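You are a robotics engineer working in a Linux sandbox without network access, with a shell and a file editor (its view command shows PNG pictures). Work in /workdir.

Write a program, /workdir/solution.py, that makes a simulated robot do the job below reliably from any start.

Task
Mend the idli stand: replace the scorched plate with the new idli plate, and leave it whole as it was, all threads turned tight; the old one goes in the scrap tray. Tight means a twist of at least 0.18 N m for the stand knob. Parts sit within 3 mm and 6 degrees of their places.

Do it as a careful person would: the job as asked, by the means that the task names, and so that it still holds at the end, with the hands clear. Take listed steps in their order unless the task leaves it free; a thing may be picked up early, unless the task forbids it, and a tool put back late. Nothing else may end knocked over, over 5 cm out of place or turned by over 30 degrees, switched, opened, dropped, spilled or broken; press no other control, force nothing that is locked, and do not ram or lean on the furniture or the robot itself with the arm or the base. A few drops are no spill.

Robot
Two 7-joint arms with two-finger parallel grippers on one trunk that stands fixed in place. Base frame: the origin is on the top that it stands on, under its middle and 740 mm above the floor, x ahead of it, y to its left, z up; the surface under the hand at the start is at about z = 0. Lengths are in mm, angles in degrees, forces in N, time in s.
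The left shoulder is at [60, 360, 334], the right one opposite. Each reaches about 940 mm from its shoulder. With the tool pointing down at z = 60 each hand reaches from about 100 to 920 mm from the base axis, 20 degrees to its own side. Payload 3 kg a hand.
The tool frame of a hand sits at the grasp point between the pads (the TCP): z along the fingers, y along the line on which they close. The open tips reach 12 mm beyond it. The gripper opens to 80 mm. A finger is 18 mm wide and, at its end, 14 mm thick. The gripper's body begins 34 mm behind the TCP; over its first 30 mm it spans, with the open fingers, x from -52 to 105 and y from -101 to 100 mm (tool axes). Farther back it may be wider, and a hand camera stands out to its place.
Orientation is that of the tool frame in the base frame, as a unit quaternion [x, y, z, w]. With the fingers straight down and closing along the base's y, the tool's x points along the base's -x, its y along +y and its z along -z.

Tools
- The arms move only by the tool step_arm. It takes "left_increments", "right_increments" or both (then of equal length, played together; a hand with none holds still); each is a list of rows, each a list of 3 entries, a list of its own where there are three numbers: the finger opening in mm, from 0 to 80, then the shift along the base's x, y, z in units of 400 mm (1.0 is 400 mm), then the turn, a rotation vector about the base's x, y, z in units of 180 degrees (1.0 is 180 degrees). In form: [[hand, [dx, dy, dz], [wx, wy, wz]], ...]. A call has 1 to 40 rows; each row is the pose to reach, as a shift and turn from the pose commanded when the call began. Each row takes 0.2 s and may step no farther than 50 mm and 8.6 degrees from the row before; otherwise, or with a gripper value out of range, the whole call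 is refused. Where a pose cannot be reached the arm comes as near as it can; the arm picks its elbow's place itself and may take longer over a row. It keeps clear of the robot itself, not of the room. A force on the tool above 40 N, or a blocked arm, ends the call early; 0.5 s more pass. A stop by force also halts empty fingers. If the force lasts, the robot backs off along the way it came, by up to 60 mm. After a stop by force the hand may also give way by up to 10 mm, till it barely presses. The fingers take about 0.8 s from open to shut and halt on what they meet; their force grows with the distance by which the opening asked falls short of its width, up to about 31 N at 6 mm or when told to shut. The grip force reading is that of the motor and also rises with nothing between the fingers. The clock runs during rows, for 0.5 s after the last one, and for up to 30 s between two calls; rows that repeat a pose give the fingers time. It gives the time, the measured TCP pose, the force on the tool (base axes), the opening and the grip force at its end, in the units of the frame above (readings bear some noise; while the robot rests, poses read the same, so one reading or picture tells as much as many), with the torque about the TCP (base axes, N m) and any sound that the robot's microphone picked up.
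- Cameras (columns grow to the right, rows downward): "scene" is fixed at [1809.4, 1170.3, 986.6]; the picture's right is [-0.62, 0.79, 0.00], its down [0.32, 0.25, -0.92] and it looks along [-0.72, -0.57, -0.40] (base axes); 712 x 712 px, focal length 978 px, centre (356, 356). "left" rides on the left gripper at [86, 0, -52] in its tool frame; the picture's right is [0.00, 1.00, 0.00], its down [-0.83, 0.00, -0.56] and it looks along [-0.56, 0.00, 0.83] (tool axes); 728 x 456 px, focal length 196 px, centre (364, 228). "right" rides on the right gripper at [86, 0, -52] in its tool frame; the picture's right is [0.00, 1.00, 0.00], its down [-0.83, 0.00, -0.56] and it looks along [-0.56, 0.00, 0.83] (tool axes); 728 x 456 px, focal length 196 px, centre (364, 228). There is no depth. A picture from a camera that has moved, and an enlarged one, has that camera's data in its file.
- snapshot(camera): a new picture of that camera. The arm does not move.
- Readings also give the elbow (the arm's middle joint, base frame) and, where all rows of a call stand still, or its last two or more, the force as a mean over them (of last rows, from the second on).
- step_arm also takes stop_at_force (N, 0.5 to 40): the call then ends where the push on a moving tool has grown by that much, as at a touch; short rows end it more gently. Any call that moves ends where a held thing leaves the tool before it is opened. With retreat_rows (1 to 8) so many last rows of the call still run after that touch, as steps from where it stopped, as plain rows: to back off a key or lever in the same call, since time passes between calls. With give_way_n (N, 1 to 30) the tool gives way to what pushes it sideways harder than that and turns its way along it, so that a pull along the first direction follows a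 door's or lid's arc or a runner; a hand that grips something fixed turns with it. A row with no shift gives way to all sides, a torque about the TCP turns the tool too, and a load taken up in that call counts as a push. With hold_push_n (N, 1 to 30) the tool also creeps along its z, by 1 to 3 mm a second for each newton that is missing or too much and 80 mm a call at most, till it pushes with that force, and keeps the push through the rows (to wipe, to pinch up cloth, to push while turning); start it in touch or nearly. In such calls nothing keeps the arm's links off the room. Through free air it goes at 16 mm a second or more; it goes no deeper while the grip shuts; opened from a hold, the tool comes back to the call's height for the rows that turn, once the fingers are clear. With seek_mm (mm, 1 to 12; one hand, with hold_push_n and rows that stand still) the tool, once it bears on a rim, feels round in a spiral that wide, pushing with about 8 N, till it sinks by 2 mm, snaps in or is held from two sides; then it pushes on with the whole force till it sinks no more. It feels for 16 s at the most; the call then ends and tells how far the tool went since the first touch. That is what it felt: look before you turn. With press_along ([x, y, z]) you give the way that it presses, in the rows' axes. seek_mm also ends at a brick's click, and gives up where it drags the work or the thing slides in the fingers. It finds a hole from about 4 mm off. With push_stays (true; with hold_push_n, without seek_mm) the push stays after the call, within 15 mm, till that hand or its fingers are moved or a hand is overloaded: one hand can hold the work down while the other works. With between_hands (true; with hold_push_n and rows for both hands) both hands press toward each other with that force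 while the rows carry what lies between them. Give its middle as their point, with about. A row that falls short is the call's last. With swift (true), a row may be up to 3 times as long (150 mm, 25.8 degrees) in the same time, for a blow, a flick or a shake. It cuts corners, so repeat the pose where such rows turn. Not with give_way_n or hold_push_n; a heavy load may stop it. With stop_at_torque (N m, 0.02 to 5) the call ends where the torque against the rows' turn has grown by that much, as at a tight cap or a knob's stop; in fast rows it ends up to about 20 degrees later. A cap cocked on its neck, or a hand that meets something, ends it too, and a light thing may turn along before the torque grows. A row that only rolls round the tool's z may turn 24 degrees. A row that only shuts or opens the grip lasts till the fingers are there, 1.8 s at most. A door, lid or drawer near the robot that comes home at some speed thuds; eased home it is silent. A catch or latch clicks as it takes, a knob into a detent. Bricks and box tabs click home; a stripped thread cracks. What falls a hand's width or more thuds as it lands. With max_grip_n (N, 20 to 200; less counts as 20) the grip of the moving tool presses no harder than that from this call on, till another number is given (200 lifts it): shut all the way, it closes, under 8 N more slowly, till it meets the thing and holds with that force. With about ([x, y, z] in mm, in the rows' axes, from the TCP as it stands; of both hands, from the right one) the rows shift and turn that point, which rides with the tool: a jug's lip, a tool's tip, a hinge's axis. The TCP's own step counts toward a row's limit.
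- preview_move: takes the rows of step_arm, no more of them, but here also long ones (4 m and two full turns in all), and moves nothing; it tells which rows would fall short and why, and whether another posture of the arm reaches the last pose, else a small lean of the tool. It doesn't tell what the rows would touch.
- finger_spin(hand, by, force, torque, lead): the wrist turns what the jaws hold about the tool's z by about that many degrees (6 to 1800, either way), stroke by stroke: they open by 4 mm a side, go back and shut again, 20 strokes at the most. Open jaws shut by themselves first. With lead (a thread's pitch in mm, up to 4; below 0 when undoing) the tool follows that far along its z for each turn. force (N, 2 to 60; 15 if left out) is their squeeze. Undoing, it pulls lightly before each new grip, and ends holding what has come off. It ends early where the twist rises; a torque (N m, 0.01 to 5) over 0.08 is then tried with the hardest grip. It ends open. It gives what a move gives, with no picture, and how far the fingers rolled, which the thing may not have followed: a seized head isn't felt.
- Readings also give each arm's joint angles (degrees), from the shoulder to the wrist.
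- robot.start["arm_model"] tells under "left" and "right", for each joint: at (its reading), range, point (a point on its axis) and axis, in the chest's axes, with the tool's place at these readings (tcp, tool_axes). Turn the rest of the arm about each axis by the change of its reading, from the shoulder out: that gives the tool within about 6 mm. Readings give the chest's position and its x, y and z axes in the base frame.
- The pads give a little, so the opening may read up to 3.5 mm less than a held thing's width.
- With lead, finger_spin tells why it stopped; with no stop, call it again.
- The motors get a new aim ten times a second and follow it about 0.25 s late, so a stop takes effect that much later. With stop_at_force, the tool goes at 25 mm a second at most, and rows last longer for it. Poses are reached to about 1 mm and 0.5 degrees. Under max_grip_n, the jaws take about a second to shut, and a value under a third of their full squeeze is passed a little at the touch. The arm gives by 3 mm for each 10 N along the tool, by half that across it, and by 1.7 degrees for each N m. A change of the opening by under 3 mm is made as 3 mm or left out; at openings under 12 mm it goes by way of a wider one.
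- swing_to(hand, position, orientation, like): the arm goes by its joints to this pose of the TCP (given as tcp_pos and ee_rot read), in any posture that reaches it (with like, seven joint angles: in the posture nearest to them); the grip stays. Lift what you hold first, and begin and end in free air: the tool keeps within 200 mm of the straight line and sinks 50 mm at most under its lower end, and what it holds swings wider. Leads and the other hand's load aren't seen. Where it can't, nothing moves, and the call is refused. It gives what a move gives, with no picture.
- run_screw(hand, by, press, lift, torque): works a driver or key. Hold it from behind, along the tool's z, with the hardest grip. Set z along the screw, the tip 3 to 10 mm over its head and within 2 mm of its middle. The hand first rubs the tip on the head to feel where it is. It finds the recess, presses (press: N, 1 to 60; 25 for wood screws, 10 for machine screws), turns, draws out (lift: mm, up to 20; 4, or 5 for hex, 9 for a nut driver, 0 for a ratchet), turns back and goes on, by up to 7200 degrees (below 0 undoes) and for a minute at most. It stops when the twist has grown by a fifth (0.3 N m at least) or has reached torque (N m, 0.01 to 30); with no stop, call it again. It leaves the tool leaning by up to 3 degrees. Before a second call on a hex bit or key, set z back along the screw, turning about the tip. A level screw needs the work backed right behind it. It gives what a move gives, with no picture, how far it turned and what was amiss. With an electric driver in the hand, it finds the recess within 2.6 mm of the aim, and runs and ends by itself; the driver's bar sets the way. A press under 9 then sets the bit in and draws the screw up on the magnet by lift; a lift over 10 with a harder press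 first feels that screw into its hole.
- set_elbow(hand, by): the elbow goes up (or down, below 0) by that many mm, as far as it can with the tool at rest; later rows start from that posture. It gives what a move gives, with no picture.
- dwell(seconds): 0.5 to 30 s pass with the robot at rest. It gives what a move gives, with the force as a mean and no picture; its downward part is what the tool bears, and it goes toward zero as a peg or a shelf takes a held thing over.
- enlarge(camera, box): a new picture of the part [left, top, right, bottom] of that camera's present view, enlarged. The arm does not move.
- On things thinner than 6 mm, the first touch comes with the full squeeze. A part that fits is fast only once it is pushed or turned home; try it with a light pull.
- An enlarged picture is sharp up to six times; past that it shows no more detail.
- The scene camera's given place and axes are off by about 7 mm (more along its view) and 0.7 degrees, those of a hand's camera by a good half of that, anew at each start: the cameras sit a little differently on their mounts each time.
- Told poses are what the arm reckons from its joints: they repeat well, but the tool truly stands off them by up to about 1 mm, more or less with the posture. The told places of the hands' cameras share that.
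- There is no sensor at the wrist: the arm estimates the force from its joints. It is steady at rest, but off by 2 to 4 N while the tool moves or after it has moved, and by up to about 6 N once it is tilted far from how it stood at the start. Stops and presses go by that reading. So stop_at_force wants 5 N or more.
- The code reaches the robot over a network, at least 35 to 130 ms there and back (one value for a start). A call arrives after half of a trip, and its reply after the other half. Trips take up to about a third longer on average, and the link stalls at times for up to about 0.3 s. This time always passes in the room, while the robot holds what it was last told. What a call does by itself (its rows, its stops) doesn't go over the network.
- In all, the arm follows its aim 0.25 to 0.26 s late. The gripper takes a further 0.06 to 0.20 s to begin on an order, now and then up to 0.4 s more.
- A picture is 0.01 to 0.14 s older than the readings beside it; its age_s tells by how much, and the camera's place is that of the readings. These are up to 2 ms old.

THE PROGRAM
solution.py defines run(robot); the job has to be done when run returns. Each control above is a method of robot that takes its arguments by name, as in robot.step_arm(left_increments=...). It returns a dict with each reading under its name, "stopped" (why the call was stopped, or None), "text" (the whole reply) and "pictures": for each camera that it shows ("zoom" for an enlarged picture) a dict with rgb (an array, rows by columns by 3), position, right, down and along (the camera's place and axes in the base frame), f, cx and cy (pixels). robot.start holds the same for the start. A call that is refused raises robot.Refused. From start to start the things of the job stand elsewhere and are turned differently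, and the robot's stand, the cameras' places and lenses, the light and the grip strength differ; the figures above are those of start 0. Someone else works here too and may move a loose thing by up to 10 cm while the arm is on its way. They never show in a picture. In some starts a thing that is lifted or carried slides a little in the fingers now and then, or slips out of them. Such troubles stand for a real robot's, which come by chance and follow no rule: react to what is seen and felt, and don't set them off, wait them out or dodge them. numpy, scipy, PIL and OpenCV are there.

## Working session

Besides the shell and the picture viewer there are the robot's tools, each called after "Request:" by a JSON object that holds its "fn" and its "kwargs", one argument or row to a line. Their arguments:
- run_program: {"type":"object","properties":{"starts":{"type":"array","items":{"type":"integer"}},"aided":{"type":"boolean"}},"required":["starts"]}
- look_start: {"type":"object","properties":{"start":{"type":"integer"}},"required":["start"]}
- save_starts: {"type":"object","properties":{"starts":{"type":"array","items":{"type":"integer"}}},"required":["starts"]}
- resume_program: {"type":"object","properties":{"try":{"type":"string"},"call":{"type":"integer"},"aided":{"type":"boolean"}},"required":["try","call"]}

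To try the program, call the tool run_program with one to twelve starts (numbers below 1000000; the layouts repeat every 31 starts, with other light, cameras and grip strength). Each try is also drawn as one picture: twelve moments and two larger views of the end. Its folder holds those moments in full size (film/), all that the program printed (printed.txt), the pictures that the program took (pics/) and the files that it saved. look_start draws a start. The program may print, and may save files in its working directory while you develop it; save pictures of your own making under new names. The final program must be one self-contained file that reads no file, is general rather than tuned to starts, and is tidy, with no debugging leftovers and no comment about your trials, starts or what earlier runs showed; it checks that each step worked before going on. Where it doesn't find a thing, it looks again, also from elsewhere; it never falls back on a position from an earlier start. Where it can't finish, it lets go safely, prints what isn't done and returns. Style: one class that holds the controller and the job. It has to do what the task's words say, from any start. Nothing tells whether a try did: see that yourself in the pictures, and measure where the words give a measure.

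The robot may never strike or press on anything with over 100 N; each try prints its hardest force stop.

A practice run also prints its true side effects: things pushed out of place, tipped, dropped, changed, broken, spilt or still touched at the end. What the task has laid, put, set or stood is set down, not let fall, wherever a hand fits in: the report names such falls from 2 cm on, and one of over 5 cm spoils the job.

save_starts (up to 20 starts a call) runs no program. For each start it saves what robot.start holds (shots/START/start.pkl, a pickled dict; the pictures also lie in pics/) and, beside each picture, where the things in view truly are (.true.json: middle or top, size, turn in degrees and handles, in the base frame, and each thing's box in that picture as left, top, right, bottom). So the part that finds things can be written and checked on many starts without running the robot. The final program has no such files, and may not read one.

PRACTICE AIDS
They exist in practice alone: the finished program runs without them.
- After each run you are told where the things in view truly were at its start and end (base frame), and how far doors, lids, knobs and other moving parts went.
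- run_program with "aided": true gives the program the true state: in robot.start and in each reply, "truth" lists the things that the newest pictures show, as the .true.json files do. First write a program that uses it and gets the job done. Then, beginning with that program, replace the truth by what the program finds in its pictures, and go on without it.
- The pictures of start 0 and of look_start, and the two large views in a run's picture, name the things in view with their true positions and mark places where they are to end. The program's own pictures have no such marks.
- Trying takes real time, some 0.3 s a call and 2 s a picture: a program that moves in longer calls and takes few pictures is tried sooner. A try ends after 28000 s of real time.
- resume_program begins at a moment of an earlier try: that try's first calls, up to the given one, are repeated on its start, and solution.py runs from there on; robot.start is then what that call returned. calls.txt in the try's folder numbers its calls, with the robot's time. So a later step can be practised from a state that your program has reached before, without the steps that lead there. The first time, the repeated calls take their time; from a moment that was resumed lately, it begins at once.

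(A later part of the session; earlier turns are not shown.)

View /workdir/runs/075_start354/film.png

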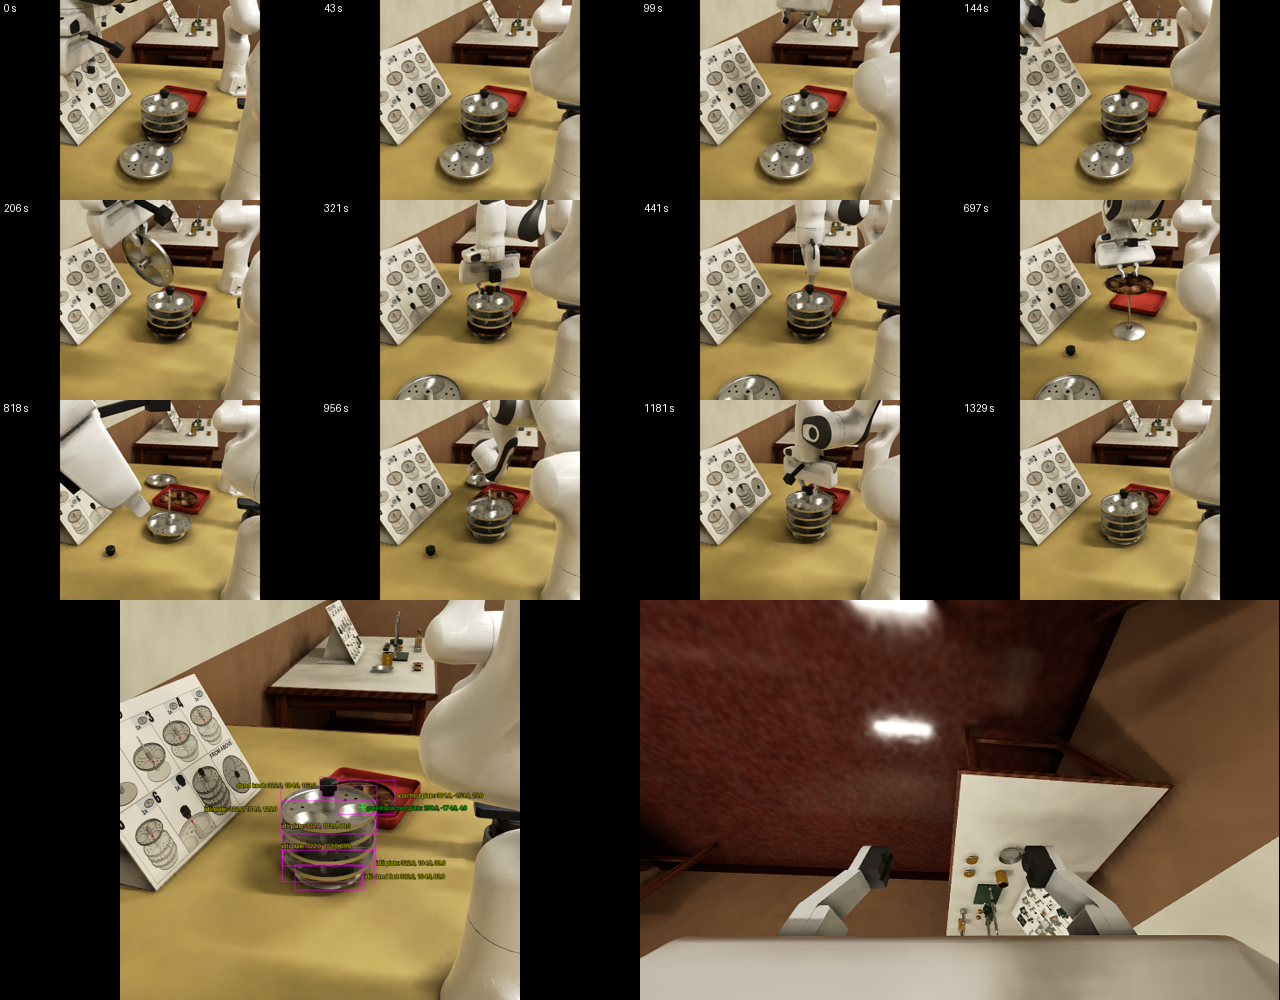

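```bash
cd /workdir && ls runs/075_start354/film && python3 - <<'E'
import cv2, glob, numpy as np
fs=sorted(glob.glob('runs/075_start354/film/*.png')+glob.glob('runs/075_start354/film/*.jpg'))
tiles=[]
for f in fs:
    im=cv2.imread(f); print(f, im.shape)
    h,w=im.shape[:2]
    if abs(h-w)>5: continue
    c=im[int(.36*h):int(.66*h), int(.40*w):int(.82*w)]
    c=cv2.resize(c,(420,300),interpolation=cv2.INTER_CUBIC)
    for x in range(0,420,60): cv2.line(c,(x,0),(x,8),(255,255,255),1)
    cv2.putText(c,f.split('/')[-1],(5,25),0,0.6,(255,255,255),2)
    tiles.append(c)
while len(tiles)%4: tiles.append(np.zeros_like(tiles[0]))
cv2.imwrite('/tmp/tray354.png',np.vstack([np.hstack(tiles[i:i+4]) for i in range(0,len(tiles),4)]))
E
```

```text
00_0s.png
01_43s.png
02_99s.png
03_144s.png
04_206s.png
05_321s.png
06_441s.png
07_697s.png
08_818s.png
09_956s.png
10_1181s.png
11_1329s.png
runs/075_start354/film/00_0s.png (400, 640, 3)
runs/075_start354/film/01_43s.png (400, 640, 3)
runs/075_start354/film/02_99s.png (400, 640, 3)
runs/075_start354/film/03_144s.png (400, 640, 3)
runs/075_start354/film/04_206s.png (400, 640, 3)
runs/075_start354/film/05_321s.png (400, 640, 3)
runs/075_start354/film/06_441s.png (400, 640, 3)
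runs/075_start354/film/07_697s.png (400, 640, 3)
runs/075_start354/film/08_818s.png (400, 640, 3)
runs/075_start354/film/09_956s.png (400, 640, 3)
runs/075_start354/film/10_1181s.png (400, 640, 3)
runs/075_start354/film/11_1329s.png (400, 640, 3)Traceback (most recent call last):
  File "<stdin>", line 14, in <module>
    return _nx.concatenate(arrs, 0, dtype=dtype, casting=casting)
           ~~~~~~~~~~~~~~~^^^^^^^^^^^^^^^^^^^^^^^^^^^^^^^^^^^^^^^
ValueError: need at least one array to concatenate
```

View /tmp/tray354.png

```text
The path /tmp/tray354.png does not exist. Please provide a valid path.
```

```bash
cd /workdir && python3 - <<'E'
import cv2, glob, numpy as np
fs=sorted(glob.glob('runs/075_start354/film/*.png'))
tiles=[]
for f in fs:
    im=cv2.imread(f)
    c=im[140:270, 280:460]
    c=cv2.resize(c,(414,299),interpolation=cv2.INTER_CUBIC)
    for x in range(0,414,46): cv2.line(c,(x,0),(x,299),(255,255,255),1)
    cv2.putText(c,f.split('/')[-1],(5,25),0,0.6,(255,255,255),2)
    tiles.append(c)
cv2.imwrite('/tmp/tray354.png',np.vstack([np.hstack(tiles[i:i+4]) for i in range(0,len(tiles),4)]))
E
```

```text
(no output)
```

View /tmp/tray354.png

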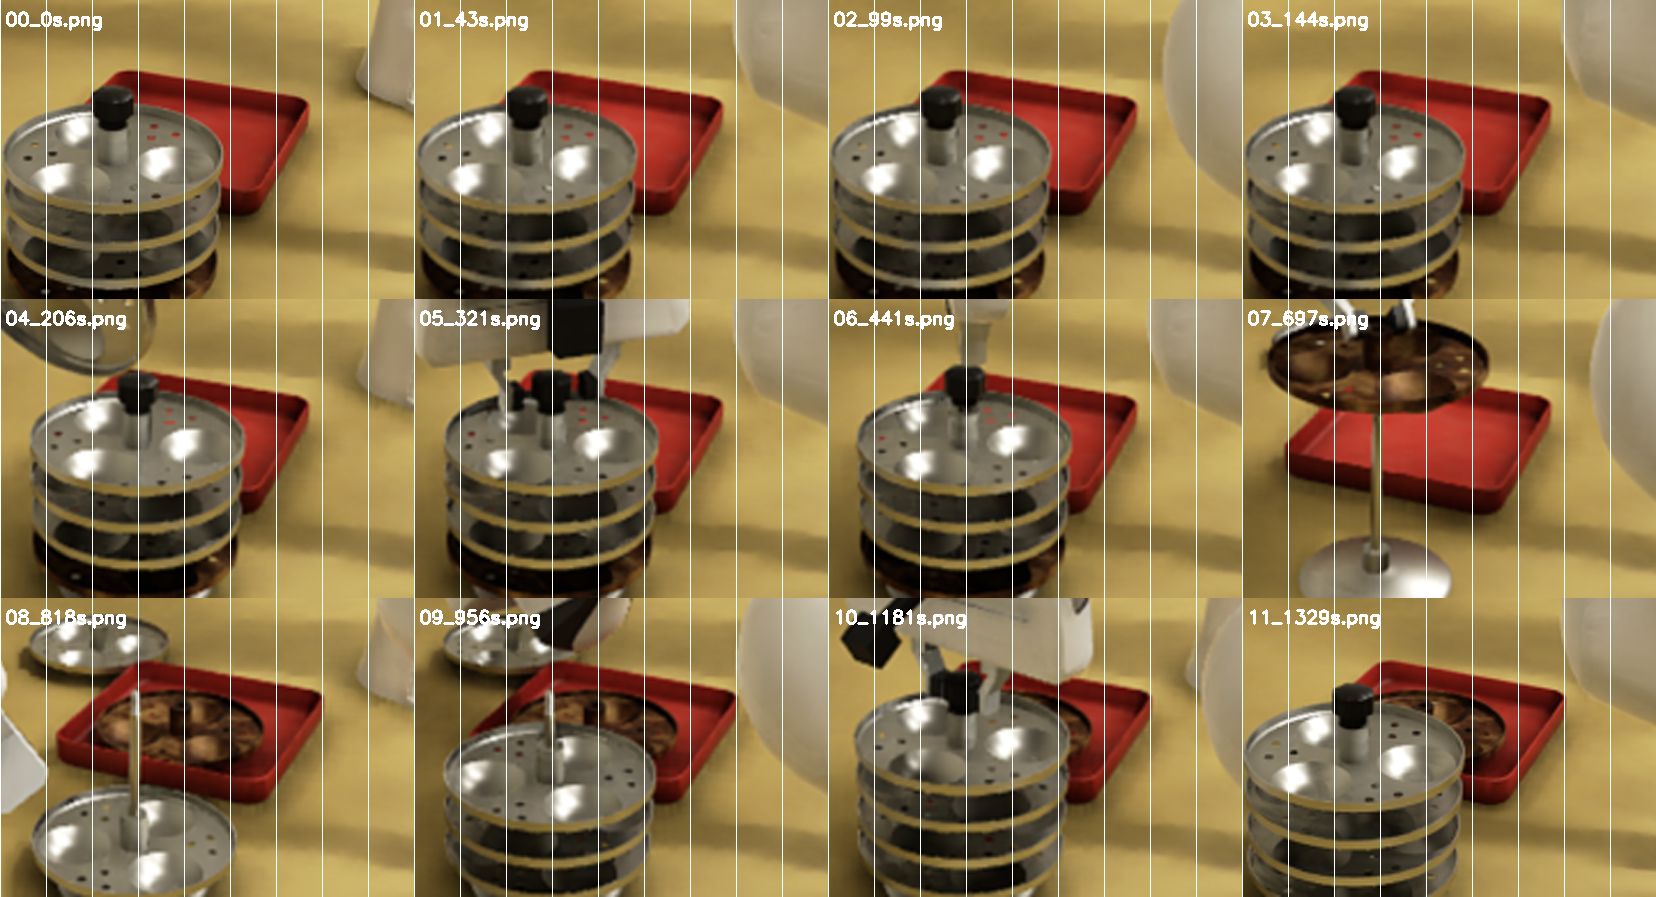

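```bash
cd /workdir && grep -n "tray" solution.py; awk '$2>=660 && $2<=800' runs/075_start354/calls.txt | tr '\n' ';'; ls runs/075_start354/pics | grep png | awk -F_ '$1>=400 && $1<=560' | tr '\n' ' '
```

```text
188:        self.stand = self.top = self.tray = None   # the stand's foot, its top plate, the scrap tray
516:        taken = [(self.tray, 0.65 * TRAY_SIZE)] + [(T, 20) for T in self.blocked]
730:    def find_tray(self, view, guess, reach):
731:        """The pose of the tray as a red square of its size, or None."""
850:    def search_tray(self, views=()):
852:            tray = self.find_tray(view, MIDDLE, 500)
853:            return [] if tray is None else [(1, tray)]
855:        return self.search('scrap tray', suspects, lambda tray: tray, views)
857:    def see_tray(self):
858:        """Note where the tray is; return whether it showed from where the hand is."""
859:        tray = self.find_tray(self.look(), self.tray, 120)
860:        self.tray = self.search_tray() if tray is None else tray
861:        return tray is not None
928:        columns = [(self.stand[:2, 3], PLATE_RADIUS + 15, ROD_TOP), (self.tray[:2, 3], 0.75 * TRAY_SIZE, TRAY_TOP)]
952:        self.tray = self.search_tray(views)
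1135:        """Carry the held plate to the drop pose, and lay it on the table or in the tray."""
1148:        """Plan the way from a point to the scrap tray or a bare spot; return grip, drop and the floor's height."""
1154:        route = scrap and set_out([(*self.tray[:2, 3], TRAY_FLOOR + height)])
1157:            if not self.see_tray() or apart(self.tray, drop) > 30:
1158:                raise RuntimeError('the scrap tray has been moved')
1159:            drop[:2, 3] = self.tray[:2, 3]
1161:        goal = at_height(self.tray if scrap else self.stand, FIRST_SEAT + height)
1172:        """Move the top plate to a bare spot or, if it is the scorched one, to the scrap tray."""
1187:        """Move a plate on the table to a bare spot or, if it is the scorched one, to the scrap tray."""
1351:            strayed = apart(place, self.stand) > 3
1352:            grip[:2, 3] = (self.stand if strayed else place)[:2, 3]
1362:            if strayed and self.screwed > BEARING_ANGLE:
1564:        return SCORCHED in self.lying and apart(self.lying[SCORCHED], self.tray) < 35
1572:        return rim[:, 2].max() > TRAY_TOP or apart(plate, self.tray) < 0.75 * TRAY_SIZE
1574:    def astray(self):
1575:        """A sound plate that lies upside down, on another thing or in the scrap tray; or None."""
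1583:        """Look the finished work over: the stand, then the scrap tray."""
1586:        self.go_over(self.tray[:2, 3])
1587:        self.see_tray()
1597:        if self.astray():
1598:            return self.shift, self.astray()
1650:        faults = {'the scorched plate is not in the scrap tray': not self.scrapped(),
387 660.4 s step_arm;388 660.5 s preview_move;389 662.8 s step_arm;390 663.9 s dwell;391 664.0 s enlarge;392 664.6 s preview_move;393 666.8 s step_arm;394 669.8 s swing_to;395 669.9 s preview_move;396 671.6 s step_arm;397 672.7 s dwell;398 672.8 s snapshot;399 675.2 s step_arm;400 676.3 s dwell;401 676.4 s enlarge;402 677.3 s step_arm;403 680.1 s step_arm;404 681.2 s dwell;405 682.0 s step_arm;406 683.0 s dwell;407 683.8 s step_arm;408 684.9 s dwell;409 685.7 s step_arm;410 687.9 s step_arm;411 689.3 s step_arm;412 697.4 s step_arm;413 698.4 s dwell;414 698.5 s enlarge;415 702.0 s step_arm;416 703.1 s dwell;417 703.2 s enlarge;418 710.8 s step_arm;419 712.8 s step_arm;420 714.2 s step_arm;421 714.3 s preview_move;422 716.5 s step_arm;423 717.6 s dwell;424 717.6 s enlarge;425 718.0 s preview_move;426 720.2 s step_arm;427 722.8 s swing_to;428 722.8 s preview_move;429 724.6 s step_arm;430 725.7 s dwell;431 725.8 s enlarge;432 729.6 s step_arm;433 730.7 s dwell;434 730.7 s enlarge;435 732.5 s step_arm;436 733.7 s dwell;437 733.8 s enlarge;438 735.0 s dwell;439 736.0 s step_arm;440 737.0 s dwell;441 738.9 s step_arm;442 740.2 s step_arm;443 741.8 s step_arm;444 744.2 s step_arm;445 745.3 s dwell;446 745.4 s enlarge;447 750.7 s step_arm;448 751.8 s dwell;449 751.9 s enlarge;450 753.4 s step_arm;451 754.4 s dwell;452 755.2 s step_arm;453 756.4 s dwell;454 757.1 s step_arm;455 758.2 s dwell;456 759.0 s step_arm;457 761.0 s step_arm;458 766.1 s step_arm;459 767.8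 s step_arm;460 769.2 s step_arm;461 769.3 s preview_move;462 771.3 s step_arm;463 772.4 s dwell;464 772.5 s enlarge;465 772.8 s preview_move;466 775.0 s step_arm;467 777.0 s swing_to;468 777.0 s preview_move;469 778.9 s step_arm;470 779.9 s dwell;471 780.0 s enlarge;472 785.5 s step_arm;473 786.6 s dwell;474 786.7 s enlarge;475 788.5 s step_arm;476 789.6 s dwell;477 789.6 s enlarge;478 790.9 s dwell;479 791.8 s step_arm;480 792.9 s dwell;481 793.7 s step_arm;482 794.8 s dwell;483 795.6 s step_arm;484 797.4 s step_arm;485 798.8 s step_arm;403_zoom.png 410_zoom.png 414_zoom.png 427_zoom.png 430_zoom.png 438_zoom.png 445_left.png 448_zoom.png 462_zoom.png 465_zoom.png 472_zoom.png 479_zoom.png 482_zoom.png 485_zoom.png 495_zoom.png 498_zoom.png 513_zoom.png 521_zoom.png 524_zoom.png 527_zoom.png 546_zoom.png 548_left.png 552_zoom.png 557_zoom.png 560_zoom.png 
```

```bash
cd /workdir && sed -n 1330,1677p solution.py
```

```text
    def leave_tight_knob(self):
        """After a hard twist the knob may cling to a pad: if it is held, draw the barely opened fingers up off it."""
        if self.opening[self.hand] == 0 and self.holds(KNOB_WIDTH) and (self.screwed or 0) > THREAD_ANGLE - 180:
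            self.set_fingers(2 * KNOB_RADIUS + 7)
            self.lift(KNOB_SEAT + KNOB_HEIGHT + 20, step=5, slack=30)

    def strokes(self, way):
        """Grip the knob again and again, ready to turn it that way; yield how far the wrist can go each time."""
        knob = self.knob_seat()
        for roll in ROLLS:
            route = self.set_out([transfers(knob, [knob], [0], [0])], roll=roll, heights=[HOVER])
            if route:
                break
        else:
            return self.make_room()
        self.check_stand()
        place = self.stand
        self.reach_round_knob(self.knob_grip(route[0]))
        while True:
            grip = self.knob_grip(route[0] @ pose(rotation=turn('z', -way * roll)))
            strayed = apart(place, self.stand) > 3
            grip[:2, 3] = (self.stand if strayed else place)[:2, 3]
            self.leave_tight_knob()
            self.set_fingers(48)
            if self.tcp(self.hand)[2, 3] > grip[2, 3] + 5:
                self.lift(grip[2, 3], step=12)
            back = wrap(yaw_of(self.tcp(self.hand)) - yaw_of(grip))
            if abs(self.roll(back, 22) - back) > 8:
                raise RuntimeError('the %s hand has no room to roll back' % self.hand)
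            self.move(grip)
            self.hold_knob()
            if strayed and self.screwed > BEARING_ANGLE:
                self.carry_stand(place)
            yield 2 * roll

    def carry_stand(self, place, angle=0):
        """Lift the stand a little by its knob, turn it by an angle, and set it down at a place nearby."""
        goal = pose((*place[:2, 3], 0), turn('z', angle)) @ np.linalg.inv(self.stand) @ self.tcp(self.hand)
        self.lift(goal[2, 3] + 5, step=3)
        self.move(at_height(goal, goal[2, 3] + 5), 3)
        self.move(goal, 3)
        self.stand = pose((*place[:2, 3], 0))
        self.check_stand()

    def turn_to(self, top):
        """How far the stand has to be turned for its top plate to lie like that."""
        return wrap(yaw_of(top) - yaw_of(self.top), 120)

    def move_stand(self, place, angle=0):
        """Go to the stand and carry it to a place nearby; the hand leans if it has no room upright."""
        knob = self.knob_seat()
        choices = [transfers(knob, [(*place[:2, 3], knob[2])], [angle], [lean]) for lean in (0, LEAN)]
        route = self.set_out(choices, heights=[HOVER])
        if route is None:
            raise RuntimeError('no arm has room to move the stand')
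        self.cross(route[0])
        self.check_stand()
        self.reach_round_knob(self.knob_grip(route[0]))
        self.hold_knob()
        self.check_stand()
        self.carry_stand(place, angle)
        self.release()

    def make_room(self):
        """Move the stand a little away from the robot, and no nearer to another thing, so that the knob can be turned."""
        if self.screwed < BEARING_ANGLE or apart(self.stand, self.home) > 35:
            raise RuntimeError('no arm has room to turn the knob')
        spots = self.stand[:2, 3] + polar(45, np.arange(0, 360, 15))
        clear = self.room(spots, STAND) >= min(self.room(self.stand[:2, 3], STAND), PLATE_RADIUS)
        self.move_stand(pose((*spots[(clear * self.from_robot(spots)).argmax()], 0)))

    def put_back(self):
        """Undo what the work has shifted and turned the stand by."""
        self.put_backs += 1
        self.move_stand(self.home, self.turn_to(self.home))

    def twist(self, angle, push, steps=1):
        """Turn the knob while pressing on it; return how far the stand turned along, and the torque's mean reading."""
        before, turned, torques = self.top, 0, []
        for _ in range(steps):
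            turned += self.roll(angle / steps, 15, hold_push_n=push)
            torques.append(self.readings[self.hand + '_moment'][2])
        self.screwed += turned
        self.check_stand()
        slip = abs(self.turn_to(before))
        self.screwed -= np.sign(angle) * slip
        if abs(turned - angle) > 6:
            raise RuntimeError('the %s hand has no room to turn the knob' % self.hand)
        return slip, np.mean(torques)

    def loosen(self):
        """Turn the knob off its thread: in short steps at first, pressing harder if the stand turns along."""
        extra = 0
        for stroke in self.strokes(-1):
            tight = self.screwed > THREAD_ANGLE - 30
            for angle in [15, 15, stroke - 30] if tight else [stroke]:
                if self.twist(-angle, PUSH * (1.5 if tight else 0.7) + extra)[0] > 5:
                    extra += 3.5
                if extra > PUSH * (0.5 if tight else 1):
                    raise RuntimeError('the stand turns along with the knob')
            if self.screwed < -60:
                held_back = self.overlap(self.lying[NEW]) > 30 and self.turn_to(self.home) > -CREEP / 2
                self.lag = CREEP if held_back else 0  # a plate wedged under the stack keeps it from following
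                return self.release()

    def tighten(self):
        """Screw the knob down till the twist is ample; press harder if the stand turns along before that."""
        push, running = PUSH, []
        for stroke in self.strokes(1):
            quick = np.clip(THREAD_ANGLE - 20 - self.screwed, 0, stroke) // NIP * NIP
            for angle in filter(None, [quick] + [NIP] * int((stroke - quick) // NIP)):
                slip, torque = self.twist(angle, min(push, 2 * PUSH), 3 if angle == NIP else 1)
                if self.screwed < THREAD_ANGLE:
                    running.append(torque)
                twist, turned_along = torque - np.median(running or 0), slip > 2 and angle == NIP
                if twist > (TIGHT if turned_along else 1.5 * TIGHT) and angle == NIP and self.knob_is_down():
                    self.twist_reached = twist
                    return self.release()
                push += 4 * turned_along
                if slip > 15 or push > 3 * PUSH or self.screwed > 1.3 * THREAD_ANGLE:
                    raise RuntimeError('the knob does not come tight')

    def knob_is_down(self):
        return self.see_knob_height() < KNOB_SEAT + 3

    def lay_knob(self, drop):
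        self.refuge = drop
        self.cross(drop)
        self.set_down(drop)
        self.lying[KNOB], self.knob_hemmed_in = pose((*drop[:2, 3], 0)), False
        self.see_lying(KNOB, 40)

    def take_knob_off(self):
        """Lift the unscrewed knob off the rod, and stand it on the table."""
        knob = self.knob_seat()
        spots = self.free_spots(KNOB_ROOM, self.stand, KNOB_GRIP)
        route = self.set_out([transfers(knob, some, np.arange(-60, 61, 30), [0]) for some in spots], KNOB_LOAD)
        if route is None:
            raise RuntimeError('no arm has a clear way for the knob')
        grip, drop = route
        self.check_spot(drop, 30)
        self.cross(grip, 45)
        self.check_stand()
        grip = self.knob_grip(grip)
        self.refuge, self.missing = grip, KNOB
        self.reach_round_knob(grip)
        self.close_on(KNOB, KNOB_WIDTH)
        self.lift(grip[2, 3] + 6, step=3)
        self.call('dwell', seconds=0.5)
        self.check_stand()
        if self.top_gap() > 3:
            self.screwed, self.missing = 150, None
            return self.set_down(grip)
        self.lift(HOVER, step=8)
        self.screwed = None
        self.lay_knob(drop)

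    def fetch_knob(self, grip):
        """Take up the knob from where it lies loose."""
        self.cross(grip, 45)
        grip[:2, 3] = self.check_lying(KNOB, 110)[:2, 3]
        self.move(at_height(grip, min(HOVER, grip[2, 3] + 90)))
        self.call('dwell', seconds=0.5)
        grip[:2, 3] = self.check_lying(KNOB, 20)[:2, 3]
        self.set_fingers(52)
        self.settle(at_height(grip, grip[2, 3] + 30))
        if not self.lower(at_height(grip, grip[2, 3] + 4)):
            raise RuntimeError('the fingers do not get round the knob')
        self.close_on(KNOB, KNOB_WIDTH)
        self.refuge = self.tcp(self.hand)
        self.lift(HOVER, step=20)

    def promising(self, pairs, knob):
        """Those pairs of grip and drop that leave the knob where an arm can tip it or, if it stands, put it on."""
        spots, axes = pairs[:, 1, :3, 3], (pairs[:, 1] @ np.linalg.inv(pairs[:, 0]) @ knob)[:, :3, 2]
        if axes[0, 2] > 0.7:
            handy = self.stopovers(np.unique(spots, axis=0), self.knob_seat(), 0, KNOB_LOAD, WIGGLE)
            return pairs[(spots[:, None] == handy).all(2).any(1)]
        ends, index = np.unique(np.c_[spots, heading_of(axes).round(-1)], axis=0, return_inverse=True)
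        ways = [[tool_pose(ends[:, :3], ends[:, 3] + yaw, lean) for lean in TIPPING] for yaw in (0, 180)]
        easy = [[(self.postures(hand, T, [0])[1][:, 0] > 10) & self.has_room(T, KNOB) for T in way]
                for hand in SIDE for way in ways]
        return pairs[np.all(easy, 1).any(0)[index.ravel()]]

    def right_knob(self):
        """Tip a fallen knob a quarter turn toward upright, or move it to a handier place, or clear the way to it."""
        knob = self.lying[KNOB]
        source, tilt, turns = knob[:3, 3] + (0, 0, KNOB_GRIP), tilt_of(knob), np.arange(-90, 91, 45)
        spots, tips, moves = np.vstack(self.free_spots(KNOB_ROOM, MIDDLE, KNOB_GRIP)), [], []
        if tilt > 45 and knob[2, 3] == 0:
            yaws = heading_of(knob[:, 2]) + np.arange(0, 360, 360 if tilt < 135 else 30)
            tips.append([transfers(source, spots, turns, TIPPING[::way], yaws + 90 - 90 * way) for way in (1, -1)])
        for askew in ([0], [-30, -15, 15, 30]):
            yaws = heading_of(knob[:, 2]) + np.add.outer((0, 90, 180, 270), askew).ravel()
            moves.append([transfers(source, spots[::2], turns, [lean], yaws) for lean in range(-30, 46, 15)])
        sheltered = self.stack and knob[2, 3] == 0 and apart(knob, self.stand) < PLATE_RADIUS + 20
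        for kind in [] if sheltered else filter(len, (tips, moves)):
            choices = list(filter(len, (self.with_room(np.concatenate(pairs), KNOB) for pairs in kind)))
            route = self.set_out([self.promising(pairs, knob) for pairs in choices] + choices, KNOB_LOAD)
            if route:
                self.check_spot(route[1], 30)
                self.fetch_knob(route[0])
                return self.lay_knob(route[1])
        if not self.stack or apart(knob, self.stand) > 2.5 * PLATE_RADIUS:
            raise RuntimeError('no arm has a clear way to the knob')
        self.knob_hemmed_in = True
        self.unstack()

    def put_knob_on(self):
        """Set the knob on the tip of the rod."""
        pairs = transfers((*self.lying[KNOB][:2, 3], KNOB_GRIP), [self.knob_seat()], np.arange(-90, 91, 30), [0])
        route = self.set_out([self.with_room(pairs, KNOB)], KNOB_LOAD, WIGGLE)
        if route is None:
            return self.right_knob()
        grip, drop = route
        self.check_stand()
        self.fetch_knob(grip)
        drop[:2, 3] = self.stand[:2, 3]
        self.cross(drop)
        self.move(at_height(drop, ROD_TOP + KNOB_GRIP + 15), 10)
        self.call('dwell', seconds=0.5)
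        self.check_stand()
        self.check_held(KNOB_WIDTH, KNOB)
        drop[:3, 3] = *self.stand[:2, 3], self.tcp(self.hand)[2, 3] - self.see_knob_height(ROD_TOP + 22) + KNOB_SEAT
        self.thread(drop, ROD_TOP - KNOB_SEAT, WIGGLE)
        if self.see_knob_height() > ROD_TOP - 4:
            raise RuntimeError('the knob is not on the rod')
        self.screwed, self.missing = 0, None
        self.release()

    # ------------------------------------------------------------------ the job

    def scrapped(self):
        return SCORCHED in self.lying and apart(self.lying[SCORCHED], self.tray) < 35

    def is_propped(self, plate):
        """Whether a loose plate rests on another thing; one that is wedged under the stack is best left there."""
        rim = apply(plate, RIM_UNDERSIDE)
        if self.overlap(plate):
            nearest = np.linalg.norm(rim[:, :2] - self.stand[:2, 3], axis=1).argmin()
            return rim[nearest, 2] > self.seat(max(len(self.stack) - 1, 0)) + HUB_BOTTOM
        return rim[:, 2].max() > TRAY_TOP or apart(plate, self.tray) < 0.75 * TRAY_SIZE

    def astray(self):
        """A sound plate that lies upside down, on another thing or in the scrap tray; or None."""
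        return next((name for name, T in self.lying.items()
                     if name not in (KNOB, SCORCHED) and (tilt_of(T) > 90 or self.is_propped(T))), None)

    def nudged(self):
        return apart(self.stand, self.home) > 2.5 or abs(self.turn_to(self.home)) > 4

    def inspect(self):
        """Look the finished work over: the stand, then the scrap tray."""
        self.go_over(self.stand[:2, 3])
        self.check_stand()
        self.go_over(self.tray[:2, 3])
        self.see_tray()
        self.see_lying(SCORCHED, 110)
        self.inspected = self.scrapped()

    def next_step(self):
        """The step that the state of things calls for, as a method and its arguments; None when all is done."""
        if self.tall_distance is None:
            return self.survey,
        if KNOB in self.lying and (self.knob_hemmed_in or tilt_of(self.lying[KNOB]) > 45 or self.lying[KNOB][2, 3] > 0):
            return self.right_knob,
        if self.astray():
            return self.shift, self.astray()
        if SCORCHED not in self.lying:
            if self.screwed is not None:
                return self.loosen if self.screwed > 0 else self.take_knob_off,
            return self.unstack,
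        if not self.scrapped():
            return self.shift, SCORCHED
        if self.screwed is None:
            if self.stack and (abs(self.top_error()) > 3 or self.top_gap() > 4):
                return self.align_top,
            return self.restack if len(self.stack) < LEVELS else self.put_knob_on,
        if not self.twist_reached:
            return self.tighten,
        if self.nudged() and self.put_backs < 2:
            return self.put_back,
        return None if self.inspected else (self.inspect,)

    def let_go(self):
        """Set down what the hand holds where that is safe, and draw the hand back."""
        shut = self.opening[self.hand]
        if self.refuge is not None and shut <= HUB_SHUT and self.holds((shut + 0.7, 40)):
            if apart(self.tcp(self.hand), self.refuge) > 10:
                self.cross(self.refuge, 15)
            self.lower(self.refuge)
        self.release()

    def recover(self):
        """Free the hand, then find the stand again, and the thing that went missing."""
        self.let_go()
        if self.tall_distance is None:
            return
        self.go_over(self.stand[:2, 3])
        if self.see_stand(self.stand, 120) is None:
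            self.search_stand()
        if self.missing == KNOB:
            self.search_knob()
        elif self.missing and self.count == len(self.stack) + 1:
            self.stack.append(self.missing)
        elif self.missing:
            self.lying[self.missing] = self.search_plate()
        self.missing = None

    def attempt(self, step, *arguments):
        """Carry out a step; return whether it went well."""
        try:
            step(*arguments)
        except (RuntimeError, self.robot.Refused) as trouble:
            print('%s: %s' % (step.__name__.replace('_', ' '), trouble))
            return False
        return True

    def report(self):
        faults = {'the scorched plate is not in the scrap tray': not self.scrapped(),
                  'the new plate is not on the stand': NEW not in self.stack,
                  'the stand lacks plates': len(self.stack) < LEVELS,
                  'the knob has not been screwed on tight': not self.twist_reached,
                  'the work has not been looked over': not self.inspected}
        if any(faults.values()):
            print('Not done: %s.' % '; '.join(fault for fault, present in faults.items() if present))
        else:
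            print('Done: the stand is mended, its knob tightened with about %.2f N m.' % self.twist_reached)

    def mend(self):
        troubles, step = 0, self.next_step()
        for _ in range(MOST_STEPS):
            if step is None or troubles > MOST_TROUBLES:
                break
            if self.attempt(*step):
                step = self.next_step()
            else:
                troubles, step = troubles + 1, (self.recover,)
        if step is not None and not self.attempt(self.let_go):
            self.attempt(self.release)
        for hand in SIDE:
            self.attempt(self.park, hand)
        self.report()


def run(robot):
    IdliStandMender(robot).mend()
```

```bash
cd /workdir && sed -n 1085,1215p solution.py; sed -n 728,760p solution.py; ls runs/075_start354/pics | grep png | awk -F_ '$1>=330 && $1<=560' | tr '\n' ' '; cat runs/075_start354/pics/445_left.json | head -c 900
```

```text
        self.cross(grip, 45)
        self.check_lying(name, 110)
        near = self.hub_grip(self.lying[name], grip, depth)
        self.move(at_height(near, near[2, 3] + 60))
        self.call('dwell', seconds=0.5)
        plate = self.check_lying(name, 20)
        grip = self.hub_grip(plate, grip, depth)
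        self.settle(at_height(grip, grip[2, 3] + 25))
        self.push(grip, 8, 6, 2)
        self.close_on(name, HUB_WIDTH)
        self.refuge = self.tcp(self.hand)
        held = np.linalg.inv(self.refuge) @ plate
        outward = (plate - self.stand)[:3, 3] * (1, 1, 0) / apart(plate, self.stand)
        if self.overlap(plate) and self.stack:
            self.refuge = pose(outward * self.overlap(plate) + (0, 0, 1)) @ self.refuge
            self.push(self.refuge, 8, 10)
        self.push(at_height(self.refuge, self.refuge[2, 3] + 15), 5, 12)
        self.refuge = self.level_pose(self.refuge @ held, 0) @ np.linalg.inv(held)
        self.move(at_height(self.refuge, HOVER), 30)
        self.call('dwell', seconds=0.5)
        return held

    @staticmethod
    def level_pose(T, z):
        return pose((*T[:2, 3], z), turn('z', yaw_of(T)))

    def lower(self, goal):
        """Go straight down till the hand or its load bears on something; return whether that is at the goal."""
        height = self.tcp(self.hand)[2, 3]
        for z, step, touch in ((min(goal[2, 3] + 15, height), 10, 10), (goal[2, 3] - 4, 5, 5)):
            for _ in range(8):
                touched = self.move(at_height(goal, z), step, touch=touch)
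                before, height = height, self.tcp(self.hand)[2, 3]
                if not touched or height < goal[2, 3] + 2 or before - height < 1.2:
                    break
        return height < goal[2, 3] + 15

    def set_down(self, goal):
        if not self.lower(goal):
            raise RuntimeError('something is under what the %s hand is setting down' % self.hand)
        self.release()

    def release(self):
        self.leave_tight_knob()
        self.set_fingers(80)
        self.refuge = None
        self.rise(max(HOVER, self.tcp(self.hand)[2, 3]))
        self.call('dwell', seconds=0.5)

    def lay_plate(self, name, held, drop, floor):
        """Carry the held plate to the drop pose, and lay it on the table or in the tray."""
        def laid(held):
            return pose((*drop[:2, 3], floor), turn('z', yaw_of(drop @ held))) @ np.linalg.inv(held)

        self.refuge = drop
        held = self.see_held(held)
        self.cross(laid(held))
        held = self.see_held(held)
        self.set_down(laid(held))
        self.lying[name] = laid(held) @ held
        self.see_lying(name, 25)

    def choose_place(self, source, scrap, leans):
        """Plan the way from a point to the scrap tray or a bare spot; return grip, drop and the floor's height."""
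        def set_out(*places):
            turns = np.arange(-120, 121, 30)
            return self.set_out([transfers(source, goals, turns, [lean]) for lean in leans for goals in places], PLATE_LOAD)

        height = HUB_TOP - GRIP_DEPTH + PAD_MIDDLE
        route = scrap and set_out([(*self.tray[:2, 3], TRAY_FLOOR + height)])
        if route:
            grip, drop = route
            if not self.see_tray() or apart(self.tray, drop) > 30:
                raise RuntimeError('the scrap tray has been moved')
            drop[:2, 3] = self.tray[:2, 3]
            return grip, drop, TRAY_FLOOR
        goal = at_height(self.tray if scrap else self.stand, FIRST_SEAT + height)
        places = self.free_spots(PLATE_RADIUS, goal, height)
        if apart(pose(source), goal) > 30:
            places = *(self.stopovers(spots, goal[:3, 3], LEAN, PLATE_LOAD) for spots in places), *places
        route = set_out(*filter(len, places))
        if route is None:
            raise RuntimeError('no arm has a clear way to a bare spot')
        self.check_spot(route[1], PLATE_RADIUS)
        return *route, 0

    def unstack(self):
        """Move the top plate to a bare spot or, if it is the scorched one, to the scrap tray."""
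        level = len(self.stack) - 1
        scrap = self.stack[-1] == SCORCHED or level == 0 and SCORCHED not in self.lying
        grip, drop, floor = self.choose_place((*self.stand[:2, 3], self.seat(level) + HUB_TOP), scrap, [LEAN])
        self.cross(grip, 45)
        self.check_stand()
        if self.top_scorched:
            self.stack[-1], self.wanted[level] = SCORCHED, NEW
        if self.top_scorched == scrap:
            self.yaws.append(yaw_of(self.top) - STAGGER * level)
            self.lay_plate(self.stack[-1], self.fetch_from_stand(grip), drop, floor)
        elif scrap:
            raise RuntimeError('no plate looks scorched')

    def shift(self, name):
        """Move a plate on the table to a bare spot or, if it is the scorched one, to the scrap tray."""
        if tilt_of(self.lying[name]) > 90:
            return self.flip(name)
        grip, drop, floor = self.choose_place(apply(self.lying[name], (0, 0, HUB_TOP)), name == SCORCHED, [LEAN, 25, 5])
        self.lay_plate(name, self.fetch_from_table(name, grip, GRIP_DEPTH), drop, floor)

    def flip(self, name):
        """Turn an overturned plate: raise its edge on one finger, pinch it, and let it down on the other finger."""
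        def frames(spots, headings):
            return pose(np.reshape(spots, (-1, 1, 3)) * (1, 1, 0), turn('z', np.ravel(headings))).reshape(-1, 4, 4)

        plate = self.lying[name]
        gaps = frames(plate[:3, 3], yaw_of(plate) + np.add.outer((0, 120, 240), (-10, 0, 10)))
        spots = frames(np.vstack(self.free_spots(PLATE_RADIUS + 15, plate, 0))[::2], np.arange(0, 360, 30))
        pairs = self.with_room(np.array([(gap @ scoop_pose(side), spot @ scoop_pose(-side)) for side in (1, -1) for gap in gaps
                                         for spot in spots if abs(wrap(yaw_of(spot) - yaw_of(gap))) > 30]), name)
        roomy = self.room(2 * plate[:2, 3] - pairs[:, 0, :2, 3], name) > 35  # behind the plate, where it slides to
        route = self.set_out([pairs[roomy], pairs[~roomy]], HANGING_LOAD, heights=[HIGH])
        if route is None:
            raise RuntimeError('no arm has room to turn the %s over' % name)
        side = np.sign(route[0][2, 1])
        gap, spot = route[0] @ np.linalg.inv(scoop_pose(side)), route[1] @ np.linalg.inv(scoop_pose(-side))
        self.check_spot(spot, PLATE_RADIUS)
        self.move(at_height(route[0], HIGH), arc=True)
        for z, reach in ((HIGH, 110), (HOVER, 20)):
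            self.move(gap @ scoop_pose(side, z=z))
            self.call('dwell', seconds=0.5)
            gap[:2, 3] = self.check_lying(name, reach)[:2, 3]
        self.settle(gap @ scoop_pose(side, z=70))
        return (off[..., 0] > -0.13) & (off[..., 0] < redder) & (abs(off[..., 1]) < 0.28)

    def find_tray(self, view, guess, reach):
        """The pose of the tray as a red square of its size, or None."""
        if view is None:
            return None
        flat, ticks = self.flatten(view, at_height(guess, TRAY_TOP - 4), reach + TRAY_SIZE, 3)
        red = np.uint8(self.chroma(flat)[..., 0] - self.table_colour[view['hand']][0] > 0.35)
        for contour in cv2.findContours(red, cv2.RETR_EXTERNAL, cv2.CHAIN_APPROX_SIMPLE)[0]:
            middle, sides, _ = cv2.minAreaRect(contour)
            if np.all(abs(3 * np.array(sides) - TRAY_SIZE) < 20) and 9 * cv2.contourArea(contour) > 0.5 * TRAY_SIZE ** 2:
                return pose((*apply(guess, (*(ticks[0] + 3 * np.array(middle)), 0))[:2], TRAY_FLOOR))
        return None

    def is_scorched(self, view, plate):
        """Steel is much greyer than the table; a scorched plate is at least as warm in colour."""
        flat = self.flatten(view, plate @ pose((0, 0, FACE_TOP)), 50, 2)[0]
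        return np.nanmedian((self.chroma(flat) - self.table_colour[view['hand']]) @ [1, -1]) > -0.09

    # ------------------------------------------------------------------ getting to know the table

    @staticmethod
    def seat(level):
        return FIRST_SEAT + SPACING * level

    def overviews(self):
        """Wide views of the table from one place after another; the first two cover all of it."""
        for x, y, yaw in ((400, 125, 0), (330, 480, 45), (500, 0, 0), (300, 60, -30)):
            for hand, side in SIDE.items():
                self.take_turn(hand)
                if self.swing(hand, tool_pose((x, side * y, HIGH), side * yaw, UPRIGHT_CAMERA)):
                    view = self.look()
                    if hand not in self.table_colour:
336_zoom.png 343_zoom.png 347_zoom.png 357_zoom.png 360_zoom.png 368_zoom.png 379_zoom.png 382_zoom.png 392_zoom.png 396_zoom.png 403_zoom.png 410_zoom.png 414_zoom.png 427_zoom.png 430_zoom.png 438_zoom.png 445_left.png 448_zoom.png 462_zoom.png 465_zoom.png 472_zoom.png 479_zoom.png 482_zoom.png 485_zoom.png 495_zoom.png 498_zoom.png 513_zoom.png 521_zoom.png 524_zoom.png 527_zoom.png 546_zoom.png 548_left.png 552_zoom.png 557_zoom.png 560_zoom.png {"position": [288.5, -120.5, 316.4], "right": [0.8658, 0.5004, 0.0002], "down": [0.4958, -0.8577, -0.1359], "along": [-0.0679, 0.1178, -0.9907], "f": 195.7, "cx": 364.0, "cy": 228.0, "age_s": 0.038}
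```

```bash
cd /workdir && python3 - <<'E'
import cv2, glob, numpy as np, os
fs=[f for f in sorted(glob.glob('runs/075_start354/pics/*.png')) if 425<=int(os.path.basename(f).split('_')[0])<=560]
tiles=[]
for f in fs:
    im=cv2.imread(f); h,w=im.shape[:2]; s=min(330/w,250/h)
    c=np.zeros((250,330,3),np.uint8); r=cv2.resize(im,None,fx=s,fy=s,interpolation=cv2.INTER_AREA); c[:r.shape[0],:r.shape[1]]=r[:250,:330]
    cv2.putText(c,os.path.basename(f),(5,18),0,0.55,(0,255,0),2); tiles.append(c)
while len(tiles)%5: tiles.append(np.zeros_like(tiles[0]))
cv2.imwrite('/tmp/p354.png',np.vstack([np.hstack(tiles[i:i+5]) for i in range(0,len(tiles),5)]))
E
```

```text
(no output)
```

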